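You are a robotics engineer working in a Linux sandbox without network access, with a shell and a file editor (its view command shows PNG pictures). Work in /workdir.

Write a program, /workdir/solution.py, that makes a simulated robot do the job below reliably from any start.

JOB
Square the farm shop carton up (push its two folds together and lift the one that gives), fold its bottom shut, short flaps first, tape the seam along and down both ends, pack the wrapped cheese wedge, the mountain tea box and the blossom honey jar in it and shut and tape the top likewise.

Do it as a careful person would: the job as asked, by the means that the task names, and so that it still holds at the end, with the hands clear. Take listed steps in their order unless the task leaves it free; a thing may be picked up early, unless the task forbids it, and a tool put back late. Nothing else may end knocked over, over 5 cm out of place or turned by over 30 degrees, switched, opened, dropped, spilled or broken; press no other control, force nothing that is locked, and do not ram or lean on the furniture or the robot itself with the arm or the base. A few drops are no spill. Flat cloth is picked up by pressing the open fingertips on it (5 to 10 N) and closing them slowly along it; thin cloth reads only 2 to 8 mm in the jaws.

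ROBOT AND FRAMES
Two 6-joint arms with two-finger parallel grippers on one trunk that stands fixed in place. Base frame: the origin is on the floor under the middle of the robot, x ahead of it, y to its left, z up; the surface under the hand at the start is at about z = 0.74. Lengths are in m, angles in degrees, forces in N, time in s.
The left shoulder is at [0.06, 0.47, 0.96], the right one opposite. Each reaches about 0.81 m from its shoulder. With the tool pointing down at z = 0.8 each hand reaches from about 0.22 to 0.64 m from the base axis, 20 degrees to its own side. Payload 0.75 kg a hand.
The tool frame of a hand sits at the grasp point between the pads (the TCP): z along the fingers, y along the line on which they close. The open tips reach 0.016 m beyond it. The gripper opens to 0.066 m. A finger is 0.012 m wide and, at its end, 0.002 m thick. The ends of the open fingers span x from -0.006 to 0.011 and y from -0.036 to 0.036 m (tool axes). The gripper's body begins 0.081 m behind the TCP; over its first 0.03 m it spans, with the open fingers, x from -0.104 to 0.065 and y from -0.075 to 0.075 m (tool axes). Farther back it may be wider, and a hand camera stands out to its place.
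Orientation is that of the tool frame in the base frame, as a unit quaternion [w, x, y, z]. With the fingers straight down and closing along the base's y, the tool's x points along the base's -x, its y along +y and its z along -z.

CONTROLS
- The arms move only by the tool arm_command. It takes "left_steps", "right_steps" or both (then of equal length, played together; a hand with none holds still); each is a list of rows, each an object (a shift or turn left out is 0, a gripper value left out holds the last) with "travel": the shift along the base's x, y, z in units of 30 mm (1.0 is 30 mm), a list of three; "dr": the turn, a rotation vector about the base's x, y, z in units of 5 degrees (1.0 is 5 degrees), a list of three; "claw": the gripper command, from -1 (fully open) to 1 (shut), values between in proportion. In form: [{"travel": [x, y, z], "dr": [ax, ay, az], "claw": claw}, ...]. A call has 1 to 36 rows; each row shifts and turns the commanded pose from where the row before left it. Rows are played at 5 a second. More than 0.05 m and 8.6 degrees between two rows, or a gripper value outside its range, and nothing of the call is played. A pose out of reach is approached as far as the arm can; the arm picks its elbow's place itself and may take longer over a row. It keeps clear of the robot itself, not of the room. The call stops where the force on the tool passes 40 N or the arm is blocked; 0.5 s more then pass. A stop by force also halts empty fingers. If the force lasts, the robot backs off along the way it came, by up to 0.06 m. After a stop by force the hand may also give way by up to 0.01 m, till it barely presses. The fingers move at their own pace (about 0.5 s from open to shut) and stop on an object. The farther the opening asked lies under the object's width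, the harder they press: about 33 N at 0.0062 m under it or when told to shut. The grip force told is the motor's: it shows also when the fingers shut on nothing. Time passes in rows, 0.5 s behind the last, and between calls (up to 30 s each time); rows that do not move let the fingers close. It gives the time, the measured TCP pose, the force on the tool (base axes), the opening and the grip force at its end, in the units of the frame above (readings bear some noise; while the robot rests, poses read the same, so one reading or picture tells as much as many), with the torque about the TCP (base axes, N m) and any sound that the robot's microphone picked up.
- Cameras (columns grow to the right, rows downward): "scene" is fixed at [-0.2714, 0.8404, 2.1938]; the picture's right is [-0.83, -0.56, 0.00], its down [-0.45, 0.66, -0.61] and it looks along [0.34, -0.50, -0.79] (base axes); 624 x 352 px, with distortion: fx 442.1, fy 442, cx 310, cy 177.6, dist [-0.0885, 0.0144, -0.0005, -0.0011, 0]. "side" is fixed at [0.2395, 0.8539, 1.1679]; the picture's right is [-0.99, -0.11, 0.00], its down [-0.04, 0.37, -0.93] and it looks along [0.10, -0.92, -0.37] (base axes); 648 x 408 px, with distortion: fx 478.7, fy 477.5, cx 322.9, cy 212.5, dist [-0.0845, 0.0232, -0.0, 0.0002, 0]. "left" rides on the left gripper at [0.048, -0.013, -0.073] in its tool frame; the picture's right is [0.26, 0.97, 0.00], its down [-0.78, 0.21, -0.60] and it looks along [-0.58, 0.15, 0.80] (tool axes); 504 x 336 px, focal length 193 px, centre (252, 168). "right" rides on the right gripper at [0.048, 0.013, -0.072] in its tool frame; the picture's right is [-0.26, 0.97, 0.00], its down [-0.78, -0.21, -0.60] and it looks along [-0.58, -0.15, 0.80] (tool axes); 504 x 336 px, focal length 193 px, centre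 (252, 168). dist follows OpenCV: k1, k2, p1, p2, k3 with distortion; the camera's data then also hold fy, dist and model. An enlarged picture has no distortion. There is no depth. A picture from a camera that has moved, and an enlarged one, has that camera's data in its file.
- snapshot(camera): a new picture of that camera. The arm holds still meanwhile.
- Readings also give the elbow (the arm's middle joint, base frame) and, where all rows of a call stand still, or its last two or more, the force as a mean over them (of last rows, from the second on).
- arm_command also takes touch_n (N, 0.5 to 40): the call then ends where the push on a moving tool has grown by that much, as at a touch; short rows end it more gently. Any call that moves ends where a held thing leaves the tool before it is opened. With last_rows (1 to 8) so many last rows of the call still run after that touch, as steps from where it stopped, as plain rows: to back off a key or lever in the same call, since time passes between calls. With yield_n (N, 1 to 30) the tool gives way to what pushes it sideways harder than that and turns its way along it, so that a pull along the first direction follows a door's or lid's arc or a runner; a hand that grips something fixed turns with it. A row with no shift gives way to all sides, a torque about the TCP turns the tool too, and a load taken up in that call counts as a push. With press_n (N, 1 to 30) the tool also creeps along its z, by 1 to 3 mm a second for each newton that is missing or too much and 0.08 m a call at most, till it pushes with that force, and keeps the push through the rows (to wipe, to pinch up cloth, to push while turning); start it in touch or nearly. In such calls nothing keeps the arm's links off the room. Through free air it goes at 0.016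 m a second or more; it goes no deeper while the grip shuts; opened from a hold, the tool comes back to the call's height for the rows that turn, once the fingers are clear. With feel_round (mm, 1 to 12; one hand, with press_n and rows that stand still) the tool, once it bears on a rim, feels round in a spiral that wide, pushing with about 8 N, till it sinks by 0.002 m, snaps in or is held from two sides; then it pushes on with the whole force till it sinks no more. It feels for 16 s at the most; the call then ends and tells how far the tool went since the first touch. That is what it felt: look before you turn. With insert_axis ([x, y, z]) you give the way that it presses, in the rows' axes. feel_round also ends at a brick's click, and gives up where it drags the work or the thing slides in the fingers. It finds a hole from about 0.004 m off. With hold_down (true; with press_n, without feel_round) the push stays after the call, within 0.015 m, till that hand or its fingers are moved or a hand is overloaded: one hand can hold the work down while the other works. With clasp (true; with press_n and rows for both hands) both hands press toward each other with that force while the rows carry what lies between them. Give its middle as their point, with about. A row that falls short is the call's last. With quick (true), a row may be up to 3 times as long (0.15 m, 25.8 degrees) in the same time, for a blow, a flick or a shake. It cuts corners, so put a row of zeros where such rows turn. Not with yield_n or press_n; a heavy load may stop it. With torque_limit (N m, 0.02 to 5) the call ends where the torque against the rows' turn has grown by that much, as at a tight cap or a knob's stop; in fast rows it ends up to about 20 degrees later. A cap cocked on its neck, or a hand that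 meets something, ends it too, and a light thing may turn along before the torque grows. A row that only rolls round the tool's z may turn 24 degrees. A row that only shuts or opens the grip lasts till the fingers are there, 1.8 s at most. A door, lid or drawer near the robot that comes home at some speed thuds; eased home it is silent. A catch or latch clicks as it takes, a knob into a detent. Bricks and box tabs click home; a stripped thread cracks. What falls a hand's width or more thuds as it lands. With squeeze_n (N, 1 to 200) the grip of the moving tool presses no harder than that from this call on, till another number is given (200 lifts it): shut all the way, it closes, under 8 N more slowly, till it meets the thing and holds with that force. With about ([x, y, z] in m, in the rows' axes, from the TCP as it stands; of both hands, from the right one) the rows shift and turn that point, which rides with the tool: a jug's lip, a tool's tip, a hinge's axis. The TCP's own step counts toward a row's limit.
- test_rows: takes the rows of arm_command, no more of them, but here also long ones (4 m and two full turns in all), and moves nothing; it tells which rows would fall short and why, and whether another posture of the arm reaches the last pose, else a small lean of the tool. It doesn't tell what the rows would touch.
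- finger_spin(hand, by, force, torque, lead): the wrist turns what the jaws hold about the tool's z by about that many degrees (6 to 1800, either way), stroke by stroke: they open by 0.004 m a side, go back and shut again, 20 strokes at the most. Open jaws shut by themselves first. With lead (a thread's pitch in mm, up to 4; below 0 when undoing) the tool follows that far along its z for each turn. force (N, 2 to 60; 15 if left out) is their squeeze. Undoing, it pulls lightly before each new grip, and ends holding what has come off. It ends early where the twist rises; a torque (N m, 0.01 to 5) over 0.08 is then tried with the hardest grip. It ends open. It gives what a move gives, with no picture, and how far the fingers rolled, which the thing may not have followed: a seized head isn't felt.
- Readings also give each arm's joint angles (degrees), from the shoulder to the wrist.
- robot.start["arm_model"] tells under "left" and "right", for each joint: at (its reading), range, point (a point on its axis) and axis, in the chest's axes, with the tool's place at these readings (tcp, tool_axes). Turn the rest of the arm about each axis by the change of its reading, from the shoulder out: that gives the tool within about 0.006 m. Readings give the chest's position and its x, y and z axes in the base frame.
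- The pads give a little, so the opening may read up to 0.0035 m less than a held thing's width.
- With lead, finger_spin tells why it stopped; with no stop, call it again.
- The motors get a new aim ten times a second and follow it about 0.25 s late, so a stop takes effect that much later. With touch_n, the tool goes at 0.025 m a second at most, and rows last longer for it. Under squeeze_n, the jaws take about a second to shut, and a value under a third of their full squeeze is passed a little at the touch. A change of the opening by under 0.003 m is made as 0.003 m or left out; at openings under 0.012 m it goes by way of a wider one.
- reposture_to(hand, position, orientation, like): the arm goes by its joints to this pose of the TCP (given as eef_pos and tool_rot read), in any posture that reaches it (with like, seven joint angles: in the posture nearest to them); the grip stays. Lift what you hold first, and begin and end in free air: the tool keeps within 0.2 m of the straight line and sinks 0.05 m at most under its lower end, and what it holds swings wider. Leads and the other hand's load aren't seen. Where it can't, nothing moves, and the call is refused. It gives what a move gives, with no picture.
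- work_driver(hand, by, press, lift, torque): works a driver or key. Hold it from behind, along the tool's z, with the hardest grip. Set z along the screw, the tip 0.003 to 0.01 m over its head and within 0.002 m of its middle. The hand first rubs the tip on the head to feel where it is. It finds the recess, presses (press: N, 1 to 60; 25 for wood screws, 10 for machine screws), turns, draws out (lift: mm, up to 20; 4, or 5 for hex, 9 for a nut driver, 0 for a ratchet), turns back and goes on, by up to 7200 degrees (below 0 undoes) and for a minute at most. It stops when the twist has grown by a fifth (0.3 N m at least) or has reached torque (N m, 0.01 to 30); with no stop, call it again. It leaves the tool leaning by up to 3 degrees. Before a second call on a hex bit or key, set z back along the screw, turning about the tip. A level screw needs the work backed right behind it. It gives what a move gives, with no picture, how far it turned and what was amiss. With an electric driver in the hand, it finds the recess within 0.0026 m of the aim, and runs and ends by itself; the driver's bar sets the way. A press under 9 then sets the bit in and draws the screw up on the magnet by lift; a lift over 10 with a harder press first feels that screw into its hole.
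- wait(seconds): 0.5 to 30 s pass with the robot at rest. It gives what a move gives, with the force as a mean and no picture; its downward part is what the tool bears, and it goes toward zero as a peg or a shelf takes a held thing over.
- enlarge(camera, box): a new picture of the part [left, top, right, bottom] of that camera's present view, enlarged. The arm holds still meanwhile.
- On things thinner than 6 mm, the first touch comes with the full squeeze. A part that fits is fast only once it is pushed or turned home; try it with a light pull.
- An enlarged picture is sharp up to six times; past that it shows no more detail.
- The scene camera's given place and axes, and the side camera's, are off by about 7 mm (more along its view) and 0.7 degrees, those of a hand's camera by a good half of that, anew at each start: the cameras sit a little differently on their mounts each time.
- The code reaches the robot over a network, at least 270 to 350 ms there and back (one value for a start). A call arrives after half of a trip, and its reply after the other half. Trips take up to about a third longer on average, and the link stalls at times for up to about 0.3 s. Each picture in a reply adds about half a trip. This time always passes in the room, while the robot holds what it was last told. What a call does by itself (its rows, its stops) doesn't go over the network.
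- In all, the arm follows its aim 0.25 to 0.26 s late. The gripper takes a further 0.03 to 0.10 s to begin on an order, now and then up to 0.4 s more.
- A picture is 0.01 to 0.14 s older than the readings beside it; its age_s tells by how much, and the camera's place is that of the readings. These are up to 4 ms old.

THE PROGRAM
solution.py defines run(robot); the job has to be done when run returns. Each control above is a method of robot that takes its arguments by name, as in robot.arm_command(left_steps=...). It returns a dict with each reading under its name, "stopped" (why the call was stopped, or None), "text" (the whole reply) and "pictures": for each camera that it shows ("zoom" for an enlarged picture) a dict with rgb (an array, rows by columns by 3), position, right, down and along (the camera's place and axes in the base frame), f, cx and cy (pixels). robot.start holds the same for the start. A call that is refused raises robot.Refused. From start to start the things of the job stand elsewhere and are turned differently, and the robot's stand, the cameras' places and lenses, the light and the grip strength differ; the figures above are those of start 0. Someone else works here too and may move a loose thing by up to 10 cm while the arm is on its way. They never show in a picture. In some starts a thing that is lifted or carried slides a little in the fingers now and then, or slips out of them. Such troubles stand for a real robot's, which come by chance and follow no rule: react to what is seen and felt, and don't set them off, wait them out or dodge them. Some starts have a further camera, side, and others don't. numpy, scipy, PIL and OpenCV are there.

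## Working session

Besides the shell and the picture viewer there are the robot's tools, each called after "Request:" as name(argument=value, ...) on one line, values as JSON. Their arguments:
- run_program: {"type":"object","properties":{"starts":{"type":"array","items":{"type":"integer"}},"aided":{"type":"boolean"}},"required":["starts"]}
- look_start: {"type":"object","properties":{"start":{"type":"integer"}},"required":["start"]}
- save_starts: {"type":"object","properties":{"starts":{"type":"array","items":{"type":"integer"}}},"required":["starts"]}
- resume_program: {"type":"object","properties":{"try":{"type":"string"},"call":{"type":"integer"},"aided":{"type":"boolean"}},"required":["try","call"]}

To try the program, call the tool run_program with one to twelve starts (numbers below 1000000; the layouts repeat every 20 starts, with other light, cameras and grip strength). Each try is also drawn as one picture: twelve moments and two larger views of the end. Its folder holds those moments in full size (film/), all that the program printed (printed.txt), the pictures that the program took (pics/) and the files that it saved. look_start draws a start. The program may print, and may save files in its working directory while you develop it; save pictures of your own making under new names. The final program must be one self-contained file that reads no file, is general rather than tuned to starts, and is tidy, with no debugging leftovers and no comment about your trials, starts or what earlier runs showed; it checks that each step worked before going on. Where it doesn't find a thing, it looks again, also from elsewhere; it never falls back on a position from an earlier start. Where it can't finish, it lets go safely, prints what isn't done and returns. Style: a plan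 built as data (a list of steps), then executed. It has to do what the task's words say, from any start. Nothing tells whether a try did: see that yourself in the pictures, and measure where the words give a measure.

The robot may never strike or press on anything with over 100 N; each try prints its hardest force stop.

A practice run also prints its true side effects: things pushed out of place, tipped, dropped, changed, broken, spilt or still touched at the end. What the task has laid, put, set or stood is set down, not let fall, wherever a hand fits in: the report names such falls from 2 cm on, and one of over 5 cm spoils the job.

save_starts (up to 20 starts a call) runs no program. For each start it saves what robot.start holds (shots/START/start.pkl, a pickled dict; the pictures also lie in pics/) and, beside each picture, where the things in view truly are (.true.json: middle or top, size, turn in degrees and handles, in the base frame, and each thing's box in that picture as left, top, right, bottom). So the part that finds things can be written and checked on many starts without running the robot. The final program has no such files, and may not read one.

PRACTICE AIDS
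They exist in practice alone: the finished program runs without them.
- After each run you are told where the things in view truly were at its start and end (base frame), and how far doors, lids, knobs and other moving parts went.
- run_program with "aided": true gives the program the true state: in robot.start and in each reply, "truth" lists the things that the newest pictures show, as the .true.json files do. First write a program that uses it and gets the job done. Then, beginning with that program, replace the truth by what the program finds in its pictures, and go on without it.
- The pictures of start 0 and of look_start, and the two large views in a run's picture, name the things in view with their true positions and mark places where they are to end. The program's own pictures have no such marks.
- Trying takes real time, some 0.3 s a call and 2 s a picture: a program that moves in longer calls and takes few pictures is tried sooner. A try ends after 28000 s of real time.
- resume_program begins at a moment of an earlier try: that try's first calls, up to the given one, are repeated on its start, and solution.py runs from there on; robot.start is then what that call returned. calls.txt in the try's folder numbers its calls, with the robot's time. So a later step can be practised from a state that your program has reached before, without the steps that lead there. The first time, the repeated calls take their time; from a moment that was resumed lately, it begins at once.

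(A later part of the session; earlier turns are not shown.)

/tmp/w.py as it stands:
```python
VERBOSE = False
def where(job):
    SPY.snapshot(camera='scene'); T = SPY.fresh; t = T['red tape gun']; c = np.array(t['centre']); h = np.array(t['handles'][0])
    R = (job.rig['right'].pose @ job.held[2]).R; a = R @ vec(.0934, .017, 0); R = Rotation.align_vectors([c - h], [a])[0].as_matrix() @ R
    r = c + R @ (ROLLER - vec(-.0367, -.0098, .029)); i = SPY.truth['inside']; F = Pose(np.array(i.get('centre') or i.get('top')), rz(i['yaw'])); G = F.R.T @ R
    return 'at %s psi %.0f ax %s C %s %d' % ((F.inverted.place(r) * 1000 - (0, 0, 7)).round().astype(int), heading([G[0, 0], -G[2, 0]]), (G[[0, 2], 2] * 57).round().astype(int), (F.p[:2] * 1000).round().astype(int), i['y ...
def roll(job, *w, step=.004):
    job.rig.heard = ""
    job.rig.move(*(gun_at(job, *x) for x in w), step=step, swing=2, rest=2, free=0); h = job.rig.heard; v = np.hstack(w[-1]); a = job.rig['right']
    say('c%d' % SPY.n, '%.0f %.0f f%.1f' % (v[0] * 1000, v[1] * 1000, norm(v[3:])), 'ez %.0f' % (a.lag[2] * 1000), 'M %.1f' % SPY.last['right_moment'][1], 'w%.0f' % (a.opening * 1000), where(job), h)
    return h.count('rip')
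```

```bash
cd /workdir; cat src/d3_carton.py src/d4_flaps.py
```

```text
# ---------------------------------------------------------------------------------------------
# Steps: squaring the carton and turning it
# ---------------------------------------------------------------------------------------------

END, FLANK = 0.113, 0.078               # from the squared carton's middle to its walls' outer faces


def centre_carton(job):
    """Slides the flat carton between the arms with the fingertips on its top."""
    rig = job.rig

    def pins(place, lift):
        return {side: table_frame(place) @ tips_at((0.02, along, 0.011 + lift),
                                                   rz(-place[2]) @ leaning(-55 * SIDES[side], 18, -20 * SIDES[side]),
                                                   opening=0) for side, along in holds.items()}

    job.places.pop(FLAT_CARTON, None)
    depth = 0.002
    for _ in range(7):
        place = job.lying[:3]
        if norm((place - SQUARING_PLACE)[:2]) < 0.012 and abs(place[2]) < 4 or job.lying[3] > 15:
            return
        holds = {"left": 0.12, "right": -0.1}
        if not all(reachable(side, pose, pose + Z * 0.05) for side, pose in pins(place, 0).items()):
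            holds = {"right": 0.12}
        rig.travel({**PARK, **pins(place, 0.05)}, above=CARRYING)
        rig.move(pins(place, 0.012), rest=2)
        path = [place + (SQUARING_PLACE - place) * (min(2 * share, 1), share, share) for share in np.linspace(0, 1, 7)]
        pressed = [{side: pose.but(push=Z * -4) for side, pose in pins(stop, -depth).items()} for stop in path]
        if not rig.move(*pressed, step=0.008, rest=2, free=0, must=False):
            depth -= 0.006
        rig.move({side: rig[side].aim.but(push=np.zeros(3)) + Z * 0.05 for side in holds}, step=0.015, free=0)
        measure_lying(job)
        if norm(job.lying[:2] - place[:2]) < 0.006:
            depth += 0.003
    raise Failed("the flat carton could not be brought between the arms")


def square_carton(job):
    """Pushes the folds together and lifts the right one, which gives. The walls are bent well past
    square, since they spring back."""
    rig = job.rig

    def stop(out, height, lean=24):
        return frame @ tips_at((0, LENGTH + out, height), leaning(-90, lean, 90), vec(0.008, 0, 0.016), opening=WIDE)

    def lifter(y, height):
        return frame @ tips_at((0, y, height), leaning(90, 12, 0), vec(0.0025, -WIDE / 2, 0.016), opening=WIDE)

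    def arc(angle, out=0.0):
        lead = np.interp(angle, (10, 30, 60, 90, 104), (0.028, 0.008, 0.004, -0.003, -0.006))
        drop = np.interp(angle, (10, 45, 104), (0, 0.012, 0.006))
        return lifter(lead - (WIDTH + out) * cos(angle), 0.003 - drop + (WIDTH + out) * sin(angle))

    def presser(angle, lift, press=4, opening=0.03):
        """The fingertips on the upper wall, since the rear one would wedge in the closing fold."""
        lean = np.interp(angle, (106, 130), (-6, 10))
        point = (0, WIDE - opening / 2 - WIDTH * cos(angle),
                 2 * BOARD + WIDTH * sin(angle) + abs(sin(lean)) * opening / 2 + lift)
        return {"right": frame @ tips_at(point, leaning(90, lean, 0), opening=opening, push=Z * -press)}

    def both(angle):
        return {"left": stop(0.006, np.interp(angle, (20, 60), (0.0005, 0.007)), np.interp(angle, (20, 80), (24, 38))),
                "right": arc(angle)}

    def resistance():
        return -rig["right"].lag @ frame.R[:, 1]

    def part_layers(height):
        """The layers only part where the fingertip meets the fold at the right height. Returns 0 if
        they have, 1 if it was too low and lifted them both, and -1 if it slid over them."""
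        rig.travel({"left": stop(0.006, 0.06), "right": lifter(-WIDTH - 0.015, 0.06)}, above=CARRYING)
        rig.move({"left": stop(0.006, 0.02), "right": lifter(-WIDTH - 0.01, 0.02)}, rest=2)
        rig.move({"left": stop(0.006, 0.01), "right": lifter(-WIDTH - 0.01, height)}, step=0.005, rest=2)
        rig.move({"left": stop(0.006, 0.0005)}, step=0.005, free=0)
        rig.move({"right": lifter(0.04 - WIDTH, height)}, step=0.006, rest=1, free=0)
        if resistance() < 0.008:
            return -1
        rig.move({"right": lifter(0.04 - WIDTH, 0.03)}, step=0.005, rest=1, free=0)
        if rig.move(*map(both, (20, 30, 40, 50)), step=0.01, rest=1, free=0, must=False) and resistance() < 0.028:
            return 0
        rig.move(*map(both, (40, 30, 20)), *({"right": lifter(y - WIDTH, height)} for y in (0.02, -0.01)),
                 step=0.01, free=0)
        return 1

    height = 0.0075
    for _ in range(8):
        corner = job.lying[3]
        frame = table_frame(job.lying) @ Pose(Y * (WIDTH * cos(corner) - LENGTH) / 2, np.eye(3))
        if corner < 15:
            corner, miss = 50, part_layers(height)
            if miss:
                height += 0.0015 * miss
                measure_lying(job)
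                centre_carton(job)
                continue
        else:
            rig.travel({"left": stop(0.05, 0.1), "right": arc(corner, 0.04) + frame.R @ Y * -0.02}, above=0.95)
            rig.move({"left": stop(0.015, 0.008), "right": arc(corner) + frame.R @ Y * -0.02}, step=0.015, rest=2)
            frame = table_frame(SQUARING_PLACE + Y * (WIDTH - LENGTH) / 2)
            rig.move({"left": stop(0.006, 0.008), "right": arc(corner) + Y * -0.01}, step=0.008, free=0)
        rig.move(*map(both, np.r_[corner + 10:100:10, 104]), step=0.01, free=0)
        rig.move(*(presser(104, -0.004, opening=opening) for opening in np.linspace(WIDE, 0.03, 7)), swing=3, free=0)
        rig.move({"left": stop(0.02, 0.015, 38), **presser(106, -0.004)}, {"left": stop(0.14, 0.08)}, free=0)
        rig.move(*(presser(angle, -0.004) for angle in (115, 125, 137)), step=0.008, rest=8, free=0)
        rig.move(*(presser(angle, lift, 0) for angle, lift in ((125, 0.002), (110, 0.006), (95, 0.015), (90, 0.05))),
                 step=0.008, free=0)
        measure_lying(job)
        if job.lying[3] > 80:
            return
    raise Failed("the carton would not open out")


def clasp(middle, yaw, half, roll, offset, tilt=0, twists=(0, 0), force=0):
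    """Both hands' poses with their open fingertips on two opposite walls, half apart from the
    middle and rolled about the line between them. Twisted against each other about that line,
    the hands do not let the carton swivel on one fingertip of each."""
    frame = Pose(middle, rz(yaw) @ ry(-roll))
    spot = TIP - X * 0.0055 * np.clip(tilt / 6, -1, 1)
    return {side: frame @ tips_at(offset + s * half * Y, ry(twist) @ np.array([Z, -s * X, -s * Y]).T @ ry(tilt), spot,
                                  opening=WIDE, push=rz(yaw) @ Y * -s * force)
            for (side, s), twist in zip(SIDES.items(), twists)}


def stand_bottom_up(job):
    """Clasps the lying carton by its short walls and stands it on its top flaps."""
    if job.carton:
        measure_carton(job)
        return
    rig, middle, yaw = job.rig, lying_frame(*job.lying).p, job.lying[2]
    goal, tight = vec(0.39, -0.05, BOTTOM_UP), END - 0.009

    def hands(middle, yaw, half, roll):
        return clasp(middle, yaw, half, roll, vec(0.016, 0, 0.02))

    rig.travel(hands(middle + Z * 0.07, yaw, END + 0.06, 90), above=0.88)
    rig.move(hands(middle, yaw, END + 0.05, 90), hands(middle, yaw, END + 0.012, 90), rest=2)
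    rig.move(hands(middle, yaw, END + 0.005, 90), step=0.005, rest=1)
    rig.move(hands(middle, yaw, tight, 90), step=0.004, rest=2, free=0)
    rig.move(hands(middle + Z * 0.03, yaw, tight, 90),
             *(hands(goal + Z * 0.0435, 0, tight, roll) for roll in range(90, -1, -10)), step=0.015, swing=6, free=0)
    rig.move(hands(goal, 0, tight, 0), hands(goal, 0, END + 0.01, 0), step=0.005, rest=1, free=0)
    rig.move(hands(goal + Z * 0.03, 0, END + 0.07, 0), step=0.015)
    job.carton = Pose(goal, rz(90))
    measure_carton(job)


def turn_to_work_place(job):
    """Pinches the near long flap and turns the carton till its seam points away from the robot."""
    rig = job.rig
    pinch = Pose(vec(0, FLANK - BOARD / 2, LONG_HINGE + 0.02), rz(180) @ DOWN, 0.04)
    start = np.r_[job.carton.p[:2], 120 + wrap(heading(job.carton.R[:, 0]) - 120, 180)]
    goal = WORK_PLACE + Z * (WORK_YAW + 180)
    path = [table_frame(start + (goal - start) * share) @ (pinch + Z * (BOTTOM_UP - TABLE))
            for share in np.linspace(0, 1, 9)]
    rig.travel({"right": path[0] + Z * 0.09}, above=ALOFT)
    rig.move({"right": path[0]}, step=0.02, rest=2)
    if rig.grip("right", 0, 15) > 0.008:
        raise Failed("the carton's flap is not between the fingers")
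    rig.move(*({"right": pose.but(opening=None)} for pose in path[1:]), swing=5, rest=2, free=0)
    rig.grip("right", 0.03)
    rig.move({"right": raised("right", path[-1].but(opening=None), ALOFT)}, step=0.02)
    job.carton = Pose(WORK_PLACE + Z * BOTTOM_UP, rz(WORK_YAW))
    measure_carton(job, (0, 95, 0, 95))


def place_carton(job):
    """If the standing carton has strayed from the work place, slides it back by its long walls."""
    def hands(share, gap, lift=0.0, force=0):
        middle = start.p + (WORK_PLACE - start.p) * (share, share, 0) + Z * lift
        return clasp(middle, yaw + (WORK_YAW - yaw) * share, FLANK + gap, 180, Z * -0.011, 18, (0, 33), force)

    rig = job.rig
    for _ in range(3):
        start, yaw = job.carton, heading(job.carton.R[:, 0])
        if norm((start.p - WORK_PLACE)[:2]) < 0.028 and abs(yaw - WORK_YAW) < 7:
            return
        rig.travel(hands(0, 0.075, 0.06), above=start.p[2] + 0.14)
        rig.move(hands(0, 0.04), hands(0, 0.01), step=0.02, rest=2)
        rig.move(hands(0, -0.002, force=8), step=0.003, rest=1, free=0)
        rig.move(*(hands(share, -0.002, force=8) for share in np.linspace(0, 1, 6)), hands(1, 0.012),
                 step=0.006, swing=3, free=0)
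        rig.move(hands(1, 0.04), hands(1, 0.075, 0.06), step=0.02)
        job.carton = Pose(WORK_PLACE + Z * start.p[2], rz(WORK_YAW))
        measure_carton(job)
    raise Failed("the carton could not be brought back to the work place")


def turning_frame(x, y, yaw, roll):
    """The carton's frame as it rests on its top flaps, on an end or on its bottom."""
    return Pose(vec(x, y, np.interp(roll, (0, 90, 180), (BOTTOM_UP, TABLE + END, UPRIGHT))), rz(yaw) @ ry(-roll))


def measure_turning(job):
    """The half-taped carton's place, and by how much it has been turned over: as far as intended,
    or half way."""
    guesses = [np.r_[job.carton.p[:2], heading(job.carton.R[:, 0]), roll]
               for roll in (0 if job.carton.p[2] > UPRIGHT else 180, 90)]
    *place, roll = fit_carton(watch(job.rig), lambda values: carton_parts(turning_frame(*values), 90, [90] * 4),
                              guesses, (0.03, 0.03, 10, 0.1))
    return *place, round(roll)


def turn_over(job, x, y, yaw, start):
    """Clasps the carton by its long walls, about its centre of mass, and turns it onto its bottom."""
    rig, middle = job.rig, turning_frame(x, y, yaw, start).p
    air, goal = vec(0.37, -0.05, 0.935), WORK_PLACE + Z * (UPRIGHT + 0.002)

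    def hands(middle, yaw, gap, roll, tilt, force=0):
        return clasp(middle, yaw, FLANK + gap, roll, Z * -0.011, tilt, (-12, 33), force)

    def held(middle, yaw, roll, tilt):
        return hands(middle, yaw, -0.001, roll, tilt, 9)

    tilt = -16 * cos(start)
    rig.travel(hands(middle + Z * 0.06, yaw, 0.05, start, tilt * 1.25), above=0.9)
    rig.move(hands(middle, yaw, 0.03, start, tilt), hands(middle, yaw, 0.01, start, tilt), rest=2)
    rig.move(hands(middle, yaw, 0.004, start, tilt), step=0.005, rest=1)
    rig.move(held(middle, yaw, start, tilt), step=0.001, rest=2, free=0)
    rig.move(held(middle + Z * 0.03, yaw, start, tilt * 0.7), *(held(air, 0, roll, 0) for roll in range(start, 181, 10)),
             held(goal + Z * 0.06, WORK_YAW, 180, 18), held(goal + Z * 0.02, WORK_YAW, 180, 18),
             step=0.015, swing=5, free=0)
    job.carton, job.flaps = Pose(WORK_PLACE + Z * UPRIGHT, rz(WORK_YAW)), (0, 0, 0, 0)
    rig.move(held(goal, WORK_YAW, 180, 18), hands(goal, WORK_YAW, 0.012, 180, 18), step=0.004, free=0)
    rig.move(hands(goal + Z * 0.03, WORK_YAW, 0.042, 180, 20), hands(goal + Z * 0.16, WORK_YAW, 0.052, 160, 10),
             step=0.02)


def turn_upright(job):
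    for _ in range(4):
        x, y, yaw, roll = measure_turning(job)
        if roll == 180:
            job.carton = Pose(vec(x, y, UPRIGHT), rz(yaw))
            return
        turn_over(job, x, y, yaw, roll)
    raise Failed("the carton would not turn over")


# ---------------------------------------------------------------------------------------------
# Steps: the flaps, and packing
# ---------------------------------------------------------------------------------------------

# The fingertips' way over a short flap: inward from its wall, up from its hinge, and their lean.
# The flaps spring back by over a third, so they are pushed far down into the carton.
BOTTOM_TUCK = [(-0.04, 0.08, 30), (-0.012, 0.06, 30), (0.012, 0.058, 30), (0.03, 0.052, 30), (0.05, 0.025, 25),
               (0.052, 0.003, 20), (0.043, -0.024, 15), (0.03, -0.038, 8), (0.02, -0.04, 0), (0.014, -0.04, -6)]
TOP_TUCK = [(-0.025, 0.11, 30), (-0.018, 0.06, 28), (0.01, 0.058, 25), (0.03, 0.052, 22), (0.05, 0.025, 18),
            (0.052, 0.003, 14), (0.046, -0.018, 10), (0.04, -0.03, 8), (0.032, -0.036, 6), (0.028, -0.039, 6)]

# A long flap's angle, and for each hand the distance from the hinge, the lean across the seam,
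# the place along the seam and the lean along it.
CLOSING = vec((-60, 0.06, 35, 0, 0, 0.06, 45, 0, 0),
              (25, 0.064, 35, 0, 0, 0.064, 35, 0, 0),
              (60, 0.058, 35, 0, 0, 0.055, 38, 0, 0),
              (75, 0.056, 33, -0.02, 10, 0.05, 40, 0.02, 0),
              (90, 0.052, 25, -0.045, 20, 0.05, 40, 0.045, 0))
STRADDLE = 0.06                 # the left hand's opening, with a fingertip on either long flap


def fold_short_flaps(job, way, ends, hand):
    """Folds both short flaps at once, so that their pushes cancel, and lets the creases set."""
    def hands(inward, up, lean):
        return {side: job.carton @ tips_at((end * (END - inward), 0, SHORT_HINGE + up), hand(end, lean), opening=0)
                for side, end in ends.items()}

    rig = job.rig
    rig.travel(hands(*way[0]), above=job.carton.p[2] + LONG_HINGE + FLAP + 0.015)
    rig.move(hands(*way[1]), rest=2)
    rig.move(*(hands(*stop) for stop in way[2:]), step=0.006, rest=2, free=0)
    rig.wait(15)
    depth = max(rig[side].pose.place(TIP)[2] for side in SIDES) - job.carton.p[2] - SHORT_HINGE
    rig.move(*(hands(*stop) for stop in way[-2:4:-1]), hands(0.045, 0.04, way[4][2]), hands(0.02, 0.1, 28),
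             step=0.012, free=0)
    if depth > -0.012:
        raise Failed("the short flaps would not go down")


def fold_bottom_short_flaps(job):
    fold_short_flaps(job, BOTTOM_TUCK, {"left": 1, "right": -1}, lambda end, lean: leaning(90 + 90 * end, lean, -90))
    measure_carton(job, (0, 95, 0, 95))


def fold_top_short_flaps(job):
    place_carton(job)
    fold_short_flaps(job, TOP_TUCK, {"left": -1, "right": 1}, lambda end, lean: leaning(90 * end, lean, 90 - 90 * end))
    measure_carton(job, (job.flaps[0], 80, job.flaps[2], 80))


def by_long_flap(side, angle, radius, face=1):
    """Where fingertips touch a long flap's outer face, or its inner one, in the carton's frame."""
    return vec(0, SIDES[side] * (FLANK - BOARD / 2 - radius * sin(angle) + face * 0.005 * cos(angle)),
               LONG_HINGE + radius * cos(angle) + face * 0.003 * sin(angle))


def closing(job, side, angle, aside=0.0):
    """The pose in which a hand has pushed its long flap to an angle, at least so far along the seam."""
    columns = CLOSING.T[1:5] if side == "left" else CLOSING.T[5:]
    radius, lean, along, slant = (np.interp(angle, CLOSING[:, 0], column) for column in columns)
    point = by_long_flap(side, angle, radius) - X * SIDES[side] * max(abs(along), aside)
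    if side == "left":
        return job.carton @ tips_at(point, rx(-lean) @ leaning(0, slant, 0), TIP + Y * STRADDLE / 2, opening=STRADDLE)
    return job.carton @ tips_at(point, leaning(90, lean, 90), opening=0)


def take_over_flaps(job):
    """The left hand sets a fingertip on each long flap, which frees the right hand."""
    def straddle(lean, along, slant, press):
        return job.carton @ tips_at((along, STRADDLE / 2, LONG_HINGE), rx(-lean) @ leaning(0, slant, 0),
                                    TIP + Y * STRADDLE / 2 - X * 0.0055, push=Z * -press)

    rig, right = job.rig, closing(job, "right", 90, 0.06)
    rig.move({"left": straddle(12, -0.06, 25, 2), "right": right}, {"left": straddle(0, -0.07, 35, 10)},
             step=0.006, swing=4, rest=2, free=0)
    rig.move({"right": right + Z * 0.02}, {"right": right.back(0.09) + Z * 0.03}, step=0.02)
    if rig["left"].lag[2] > 0.014:
        raise Failed("the long flaps would not shut")
    rig.move({"left": rig["left"].aim + rig["left"].lag * (1, 1, 0)}, rest=1, free=0)
    measure_carton(job, (90, 90, 90, 90), sides=["right"])


def fold_both_long_flaps(job):
    """Folds both long flaps at once, so that their pushes cancel."""
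    rig = job.rig
    start = {side: closing(job, side, min(job.flaps[1 + s], 0) - 14) for side, s in SIDES.items()}
    rig.travel({side: pose.back(0.05) for side, pose in start.items()}, above=ALOFT)
    rig.move(start, step=0.015, rest=2)
    rig.move(*({side: closing(job, side, angle) for side in SIDES} for angle in (10, 25, 45, 60, 75, 90)),
             step=0.006, swing=4, rest=1, free=0)
    take_over_flaps(job)


def fold_top_long_flaps(job):
    """The goods keep the top's short flaps from taking a full set, so the left hand holds them
    down till the right long flap covers them; then it folds its own."""
    def holder(height, lean):
        return job.carton @ tips_at((0, 0.035, LONG_HINGE + height), leaning(-90, lean, 90), opening=WIDE)

    def sweep(side, first, last, aside=0.0):
        angles = np.linspace(first, last, int(abs(last - first) / 15) + 2)
        rig.move(*({side: closing(job, side, angle, aside)} for angle in angles), step=0.006, swing=4, rest=1, free=0)

    if job.flaps[2] > 35:
        fold_both_long_flaps(job)
        return
    rig = job.rig
    start = {side: min(job.flaps[1 + s], 0) - 17 for side, s in SIDES.items()}
    rig.travel({"left": holder(0.09, 12), "right": closing(job, "right", start["right"]).back(0.06)}, above=0.93)
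    rig.move({"left": holder(0.03, 8), "right": closing(job, "right", start["right"])}, step=0.015, rest=2)
    rig.move({"left": holder(-0.033, 8)}, step=0.006, rest=1, free=0)
    sweep("right", start["right"], 56)
    rig.move({"left": holder(0.02, 10)}, {"left": holder(0.1, 20) + job.carton.R @ Y * 0.03}, step=0.012, free=0)
    rig.travel({"left": closing(job, "left", start["left"], 0.04).back(0.06)}, above=0.93)
    sweep("right", 56, 90)
    rig.move({"left": closing(job, "left", start["left"], 0.04)}, step=0.015, rest=2)
    sweep("left", start["left"], 90, 0.04)
    take_over_flaps(job)


def spread_long_flaps(job):
    """Bends the top's long flaps outward, to let a hand into the carton."""
    def hands(angle, radius):
        return {side: job.carton @ tips_at(by_long_flap(side, angle, radius, -1), leaning(-90 * s, 15, 90 * s),
                                           opening=WIDE) for side, s in SIDES.items()}

    rig = job.rig
    for _ in range(2):
        place_carton(job)
        inward = max(job.flaps[0], job.flaps[2], 0)
        rig.travel(hands(inward + 5, 0.11), above=0.94)
        rig.move(hands(inward + 10, 0.1), hands(inward + 15, 0.06), rest=2)
        rig.move(*(hands(angle, 0.055) for angle in (-10, -30, -50, -65, -75)), step=0.006, rest=4, free=0)
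        rig.move(*(hands(angle, 0.055) for angle in (-50, -30, -5)), hands(-5, 0.12), step=0.012, free=0)
        measure_carton(job, (-33, 0, -33, 0))
        if max(job.flaps[0], job.flaps[2]) < -15:
            return
    raise Failed("the top's long flaps would not stay spread")


def is_packed(job, thing):
    """Whether more of a thing's colour shows in the carton than before it was first fetched."""
    views = measure_carton(job)
    opening = job.carton.place(block([-LENGTH / 2, LENGTH / 2], [-WIDTH / 2, WIDTH / 2], [LONG_HINGE]))
    pixels = sum((view.evidence(thing.parts[0][0])[view.cover([opening])] > 0).sum() for view in views)
    return pixels > job.colour_inside.setdefault(thing, pixels) + 200


def pack(job, thing, along, roll):
    """Sets one of the goods down across the carton. Near its ends the hand rolls to clear the flaps."""
    rig = job.rig
    if is_packed(job, thing):
        return
    place_carton(job)
    if thing not in job.places:
        find(job, thing)
    for _ in range(5):
        set_aside(job, [thing])
        grip = packing_grip(job, thing, job.places[thing])
        if lift_good(job, "left", thing, grip):
            break
    else:
        raise Failed(f"the {thing.name} could not be picked up")
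    rig.move({"left": raised("left", rig["left"].aim, headroom(job))})
    floor = vec(along, -0.003, BOARD * 2 - LONG_HINGE)
    across = rz(-90 - heading(-grip.R[:, 0]))
    lowered = Pose(floor + Z * thing.room[1] * abs(sin(roll)), ry(-roll) @ across)

    def hand(height):
        way = vec(-along * np.clip(height * 2.7, 0, 0.42), 0, height)
        return raised("left", job.carton @ (lowered + way) @ in_hand.inverted, 0)

    in_hand = job.held.pose
    rig.travel({"left": hand(0.18)}, above=0.95)
    measure_held(job)
    in_hand = job.held.pose
    if norm(turn_of(in_hand.R @ grip.R)) > 15:
        raise Failed(f"the {thing.name} has turned in the fingers")
    rig.move({"left": hand(0.08)}, {"left": hand(0.02)}, step=0.012, rest=1)
    rig.move({"left": hand(0)}, step=0.005, rest=2, free=0)
    let_go(job)
    rig.move({"left": hand(0.015).back(0.02)}, {"left": hand(0.08)}, {"left": hand(0.18)}, step=0.015, free=0)
    if not is_packed(job, thing):
        raise Failed(f"the {thing.name} is not in the carton")
```

```bash
cd /workdir; cat build.py; cat x/w.py; ls runs | tail -12; ls runs/097_start19
```

```text
"""python3 build.py [final] [extra files...] [@RUN:STEP]"""
import sys,glob,pickle
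args=sys.argv[1:]
src=''.join(open(f).read() for f in sorted(glob.glob('src/[a-e]*_*.py'))).rstrip()+'\n'
if 'final' not in args:
    for a in args:
        if a[0]=='@':
            r,k=a[1:].split(':'); d=glob.glob(f'runs/{r}*')[0]; h=pickle.load(open(d+'/state.pkl','rb')); k=int(k)
            src+='RESUME=%r\n'%((k,)+h[k],); print('resume',d.split('/')[1],'call',h[k][0])
        elif '=' in a: src+=a+'\n'
    src+=open('src/z_dev.py').read()
    for a in args:
        if a.endswith('.py'): src+='\n'+open(a).read()
open('solution.py','w').write(src)
def true_gun(job):
    SPY.snapshot(camera='scene'); T = SPY.fresh; t = T.get('red tape gun'); k = true_carton(T, True)
    if t is None or k is None: return None, None
    c = np.array(t['centre']); h = np.array(t['handles'][0])
    R0 = (job.rig['right'].pose @ gun_in_hand(job.gun_seat)).R; a = R0 @ vec(.0934, .017, 0); R = Rotation.align_vectors([c - h], [a])[0].as_matrix() @ R0
    u = (c - h) / norm(c - h); R = min((turn(u * k) @ R for k in np.arange(-25, 26, .5)), key=lambda Q: abs(np.degrees(np.arccos(Q[2, 2])) - t['tilt']) + .1 * norm(turn_of(Q @ R.T)))
    return Pose(c - R @ vec(-.0367, -.0098, .029), R), Pose(k[0], rz(wrap(heading(k[1][:, 0]), 180)))
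I = lambda v: ' '.join('%.0f' % x for x in v)
def rel(G): return '%s p%.0f ax %s' % (I(G.place(ROLLER) * 1000 - (0, 0, 52.5)), heading([G.R[0, 0], -G.R[2, 0]]), I(G.R[[0, 2], 2] * 57))
def where(job):
    G, F = true_gun(job)
    if G is None: return '?'
    job_true[:] = G, F
    return '@%s C %s' % (rel(F.inverted @ G), I([*((F.p - job.carton.p) @ F.R * 1000)[:2], wrap(heading(F.R[:, 0]) - heading(job.carton.R[:, 0]))]))
job_true = []
def _seen(r, job):
    n = SPY.n; g = max(FITS[-5:-1], key=lambda f: f.matched @ (1, .3)); c = FITS[-1]; w = where(job) if globals().get('WHERE', 1) else ''
    say('  see c%d' % n, I(g.values[:6] * ([1000] * 3 + [1] * 3)), '%d/%d %d' % (g.matched[0], g.in_sight[0], g.matched[1]), 'c%.1f' % c.support, '|', rel(job.carton.inverted @ job.rig['right'].pose @ gun_in_hand(job.gun_seat)), '|', w)
    if job_true:
        with open('gun.pkl', 'ab') as f: pickle.dump(dict(n=n - 1, gun=(job_true[0].p, job_true[0].R), true_carton=(job_true[1].p, job_true[1].R), carton=(job.carton.p, job.carton.R), seat=g.values[:6], push=job.rig['right'].aim.push), f)
_wrap('measure_gun', _seen)
NROLL = [0]
def roll(job, *w, step=.004):
    global VERBOSE
    job.rig.heard = ""; VERBOSE = False
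    job.rig.move(*(gun_at(job, *x) for x in w), step=step, swing=step * 500, rest=2, free=0); VERBOSE = True; h = re.findall('rip|snap', job.rig.heard); v = np.hstack(w[-1]); a = job.rig['right']
    job.stuck |= 'rip' in h and len(w[-1]) > 3
    NROLL[0] = 0 if h or len(w) > 1 else NROLL[0] + 1
    if len(v) > 3 or h:
        short = not h and not (step == .008 and norm(v[3:])) and (NROLL[0] % 4 or globals().get('WHERE', 1) < 2)
        if short: say('.', end='')
        else: say('c%d' % SPY.n, '%.0f %.0f %.0f f%.0f' % ((v[0] + job.nudge[0]) * 1000, job.nudge[1] * 1000, (v[1] + job.nudge[2]) * 1000, norm(v[3:])), 't', I(job.trim * 1000), 'e', I(gun_lag(job) * 1000), 'M%.1f' % SPY.last['right_moment'][1], where(job) if globals().get('WHERE', 1) else '', ''.join(x[0].upper() for x in h))
    return h
094_start19
094_start3
095_start23
096_start23
097_start18
097_start19
097_start24
097_start27
097_start30
097_start31
097_start33
097_start35
calls.txt
film
film.png
gun.pkl
log.txt
pics
printed.txt
solution.py
state.pkl
views.pkl
```

```bash
cd /workdir; grep -n "c30[0-9]\|c31[0-9]" runs/097_start19/log.txt | cut -c1-200 | head -30; echo; grep -n "c42[0-9]\|c43[0-9]" runs/097_start33/log.txt | cut -c1-200 | head -30; sed -n '305,315p' runs/097_start19/calls.txt | cut -c1-200; cat runs/097_start19/printed.txt
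```

```text
225:.c301 -125 0 -48 f3 t 0 5 0 e -1 -1 -11 M0.5 @-132 3 -60 p48 ax 17 9 C -5 9 0 S
226: c303 r [0.139 0.116 1.134] e [-1.6  1.  -3.5] [ 0.2  0.7 -0.2] F [  2 -14 -10] M [0.2 0.4 0.2] w 0.0218 q [ 96  30  50 -47  73  21]
227: c304 l [0.417 0.026 0.996] e [ 2.4  1.4 -5.4] [ 0.7  0.2 -0.2] F [ 3 -2 -4] w 0.066 q [-38  42  49 -40  89 156]
228: c305 l [0.301 0.421 1.063] e [0.9 0.5 2.8] [-0.5 -0.5  0.1] F [ 6 -2  3] w 0.066 q [-12 -22 112   4  90   1]
230: c307 r [ 0.37  -0.449  1.1  ] e [0.4 0.7 0.2] [0.3 0.7 0.2] F [10  1 -1] M [ 0.3 -0.2 -0. ] w 0.0218 q [  1  -8  91   8  96 -84]
231: c309 r [ 0.367 -0.451  1.099] e [-3.4 -1.1 -1.1] [-0.3  0.4  0.1] F [ 1  0 -7] M [-0.  0.  0.] w 0.0218 q [  2  -9  93   7  95 167]
232:   c310 TEXT stopped in row 7 (right hand): the held thing left the tool; the commanded pose is now the measured one {'heard': 'thud'}
233: c310 r [ 0.398 -0.511  1.037] e [0. 0. 0.] [0. 0. 0.] F [2 0 1] M [0.1 0.1 0. ] w 0.0 q [ -9  -3  98   7  83 162]
234:   FAILED c310 an arm was stopped on its way ['return_gun:1736', 'travel:414', '_logged_move:2114']
235: c314 l [0.302 0.42  1.169] e [ 2.2  0.3 -1.2] [-0.1  0.7 -0.1] F [-4  2 -6] w 0.066 q [-12 -17  87   4 112   1]
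236: c314 r [ 0.4   -0.51   1.149] e [1.3 0.8 2.2] [ 0.  -0.5 -0.1] F [-8  1 -6] w 0.066 q [ -9  -1  74   7 104 162]
237: c315 l [0.301 0.42  1.06 ] e [0.6 0.4 0. ] [-0.1  0.2  0.4] F [ 7 -1  4] w 0.066 q [-12 -22 112   4  91   1]
238: c315 r [ 0.3   -0.419  1.064] e [0.5 1.2 3.9] [ 0.   1.4 -0.1] F [4 0 3] w 0.066 q [  9 -20 110   8  90   4]
239: c316 l [0.333 0.128 1.156] e [ 2.6 -1.6 -0. ] [-0.1  0.1 -0.6] F [-6  6 -6] w 0.066 q [-48   8  63  -5  95  15]
240: c316 r [ 0.33  -0.19   1.155] e [ 0.7 -0.6 -0.4] [-1.2  0.2  0.3] F [-8 -5 -7] w 0.066 q [ 39  -1  74  18  92 -16]
241:   TRUE c318 [0.368 0.006 0.866] hd -19.9 Zz -1.00 th 92 bbf=90 fbf=90 lbf=95 rbf=94
244: c319 r [ 0.272 -0.455  1.078] e [-1.5  0.3  2.1] [ 0.5  0.5 -0.2] F [6 2 4] w 0.066 q [ 14 -30 115  -5  91  19]

313: c421 r [ 0.357 -0.606  0.884] e [-0.3  2.5  0. ] [-0.5  1.4 -0.4] F [2 0 4] w 0.0658 q [-23   4 120  -3  55 158]
314:   search c422 tape gun [ 0.44  -0.59  -6.405] true ([0.408, -0.591, 0.769], -6.0, 0)
315: c423 r [ 0.355 -0.607  0.819] e [-0.1  1.1  0.1] [-0.3  0.4  0.2] F [2 0 4] w 0.0658 q [-23  12 125  -2  42 156]
316:   search c424 tape gun [ 0.44  -0.59  -6.297] true ([0.408, -0.591, 0.769], -6.0, 0)
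317: c425 r [ 0.355 -0.607  0.79 ] e [-0.5  0.   0.9] [-0.3  0.3 -0.2] F [ 2 -1  4] w 0.0658 q [-24  17 126  -2  36 156]
318: c426 r [ 0.354 -0.607  0.759] e [-1.6  0.   0.2] [-0.   0.1 -0.2] F [3 0 3] w 0.0658 q [-24  22 126  -1  30 156]
319: c428 r [ 0.429 -0.615  0.911] e [-1.9  0.4 -2.5] [ 0.2  0.6 -0.2] F [-10   3  -6] w 0.0224 q [-20  13 102  -1  64 159]
320: c430 r [ 0.372 -0.453  1.098] e [ 2.1 -2.5 -1.7] [-0.7  0.3 -0.2] F [ 2 -1 -9] M [-0.1 -0.1  0. ] w 0.0221 q [  5  -9  92  -2  96 159]
322:   c431 TEXT stopped in row 9 (right hand): the held thing left the tool; the commanded pose is now the measured one {'heard': 'thud'}
323: c431 r [ 0.372 -0.452  1.104] e [0. 0. 0.] [0. 0. 0.] F [3 0 3] M [-0.   0.2  0. ] w 0.0 q [  5 -10  92  -2  95 124]
324:   FAILED c431 an arm was stopped on its way ['tape_far_end:1927', 'travel:414', '_logged_move:2114']
325: c435 l [0.272 0.011 1.051] e [-0.2 -8.2 17.5] [-2.1 -1.8 -1.1] F [ 1 -2 -5] w 0.0598 q [-77  14  82  38  68 -74]
326: c435 r [ 0.372 -0.451  1.215] e [0.9 0.3 0.8] [-0.  -0.2  0.2] F [ -8  -1 -11] w 0.0658 q [  5  -2  61  -2 118 124]
327: c436 l [0.298 0.412 1.084] e [-2.2 -7.8 23.9] [-2.4 -2.4  0.4] F [ 5 -2  2] w 0.0658 q [-13 -23 109   2  94 -10]
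328: c436 r [ 0.3   -0.42   1.063] e [-0.5 -0.5  3.2] [ 0.7  0.8 -0.3] F [6 1 4] w 0.0658 q [ 12 -22 111   0  90  -5]
329: c437 l [0.332 0.125 1.164] e [ 2.  -4.2  8.7] [-1.9  2.1 -0. ] F [-7  8 -8] w 0.0658 q [-47   9  60  -8  98   4]
330: c437 r [ 0.33  -0.189  1.154] e [ 0.4  0.3 -0.8] [-1.   0.8  0.1] F [-6 -6 -8] w 0.0658 q [ 42  -1  74   9  93 -24]
331:   TRUE c439 [0.341 0.007 0.866] hd -15.8 Zz -1.00 th 92 bbf=90 fbf=90 ftf=2 lbf=95 rbf=93
305 736.7 s arm_command
306 744.8 s arm_command
307 746.2 s arm_command
308 754.3 s arm_command
309 758.9 s arm_command
310 761.6 s arm_command
311 763.5 s arm_command
312 764.9 s arm_command
313 766.3 s arm_command
314 769.1 s arm_command
315 777.2 s arm_command
Could not put the tape gun back: an arm was stopped on its way.
Could not check the tape gun's place: not found: the tape gun.
Could not check the tape gun's place: not found: the tape gun.
Could not check the tape gun's place: not found: the tape gun.
Not done: check the tape gun's place; check the bottom's tape; turn the carton upright; spread the top's long flaps; pack the cheese wedge; pack the tea box; pack the honey jar; fold the top's short flaps; have the carton at the work place; fold the top's long flaps; take the tape gun; tape the top's far end; tape the top's seam and near end; put the tape gun back; check the tape gun's place; check the top's tape.
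calls 363
```

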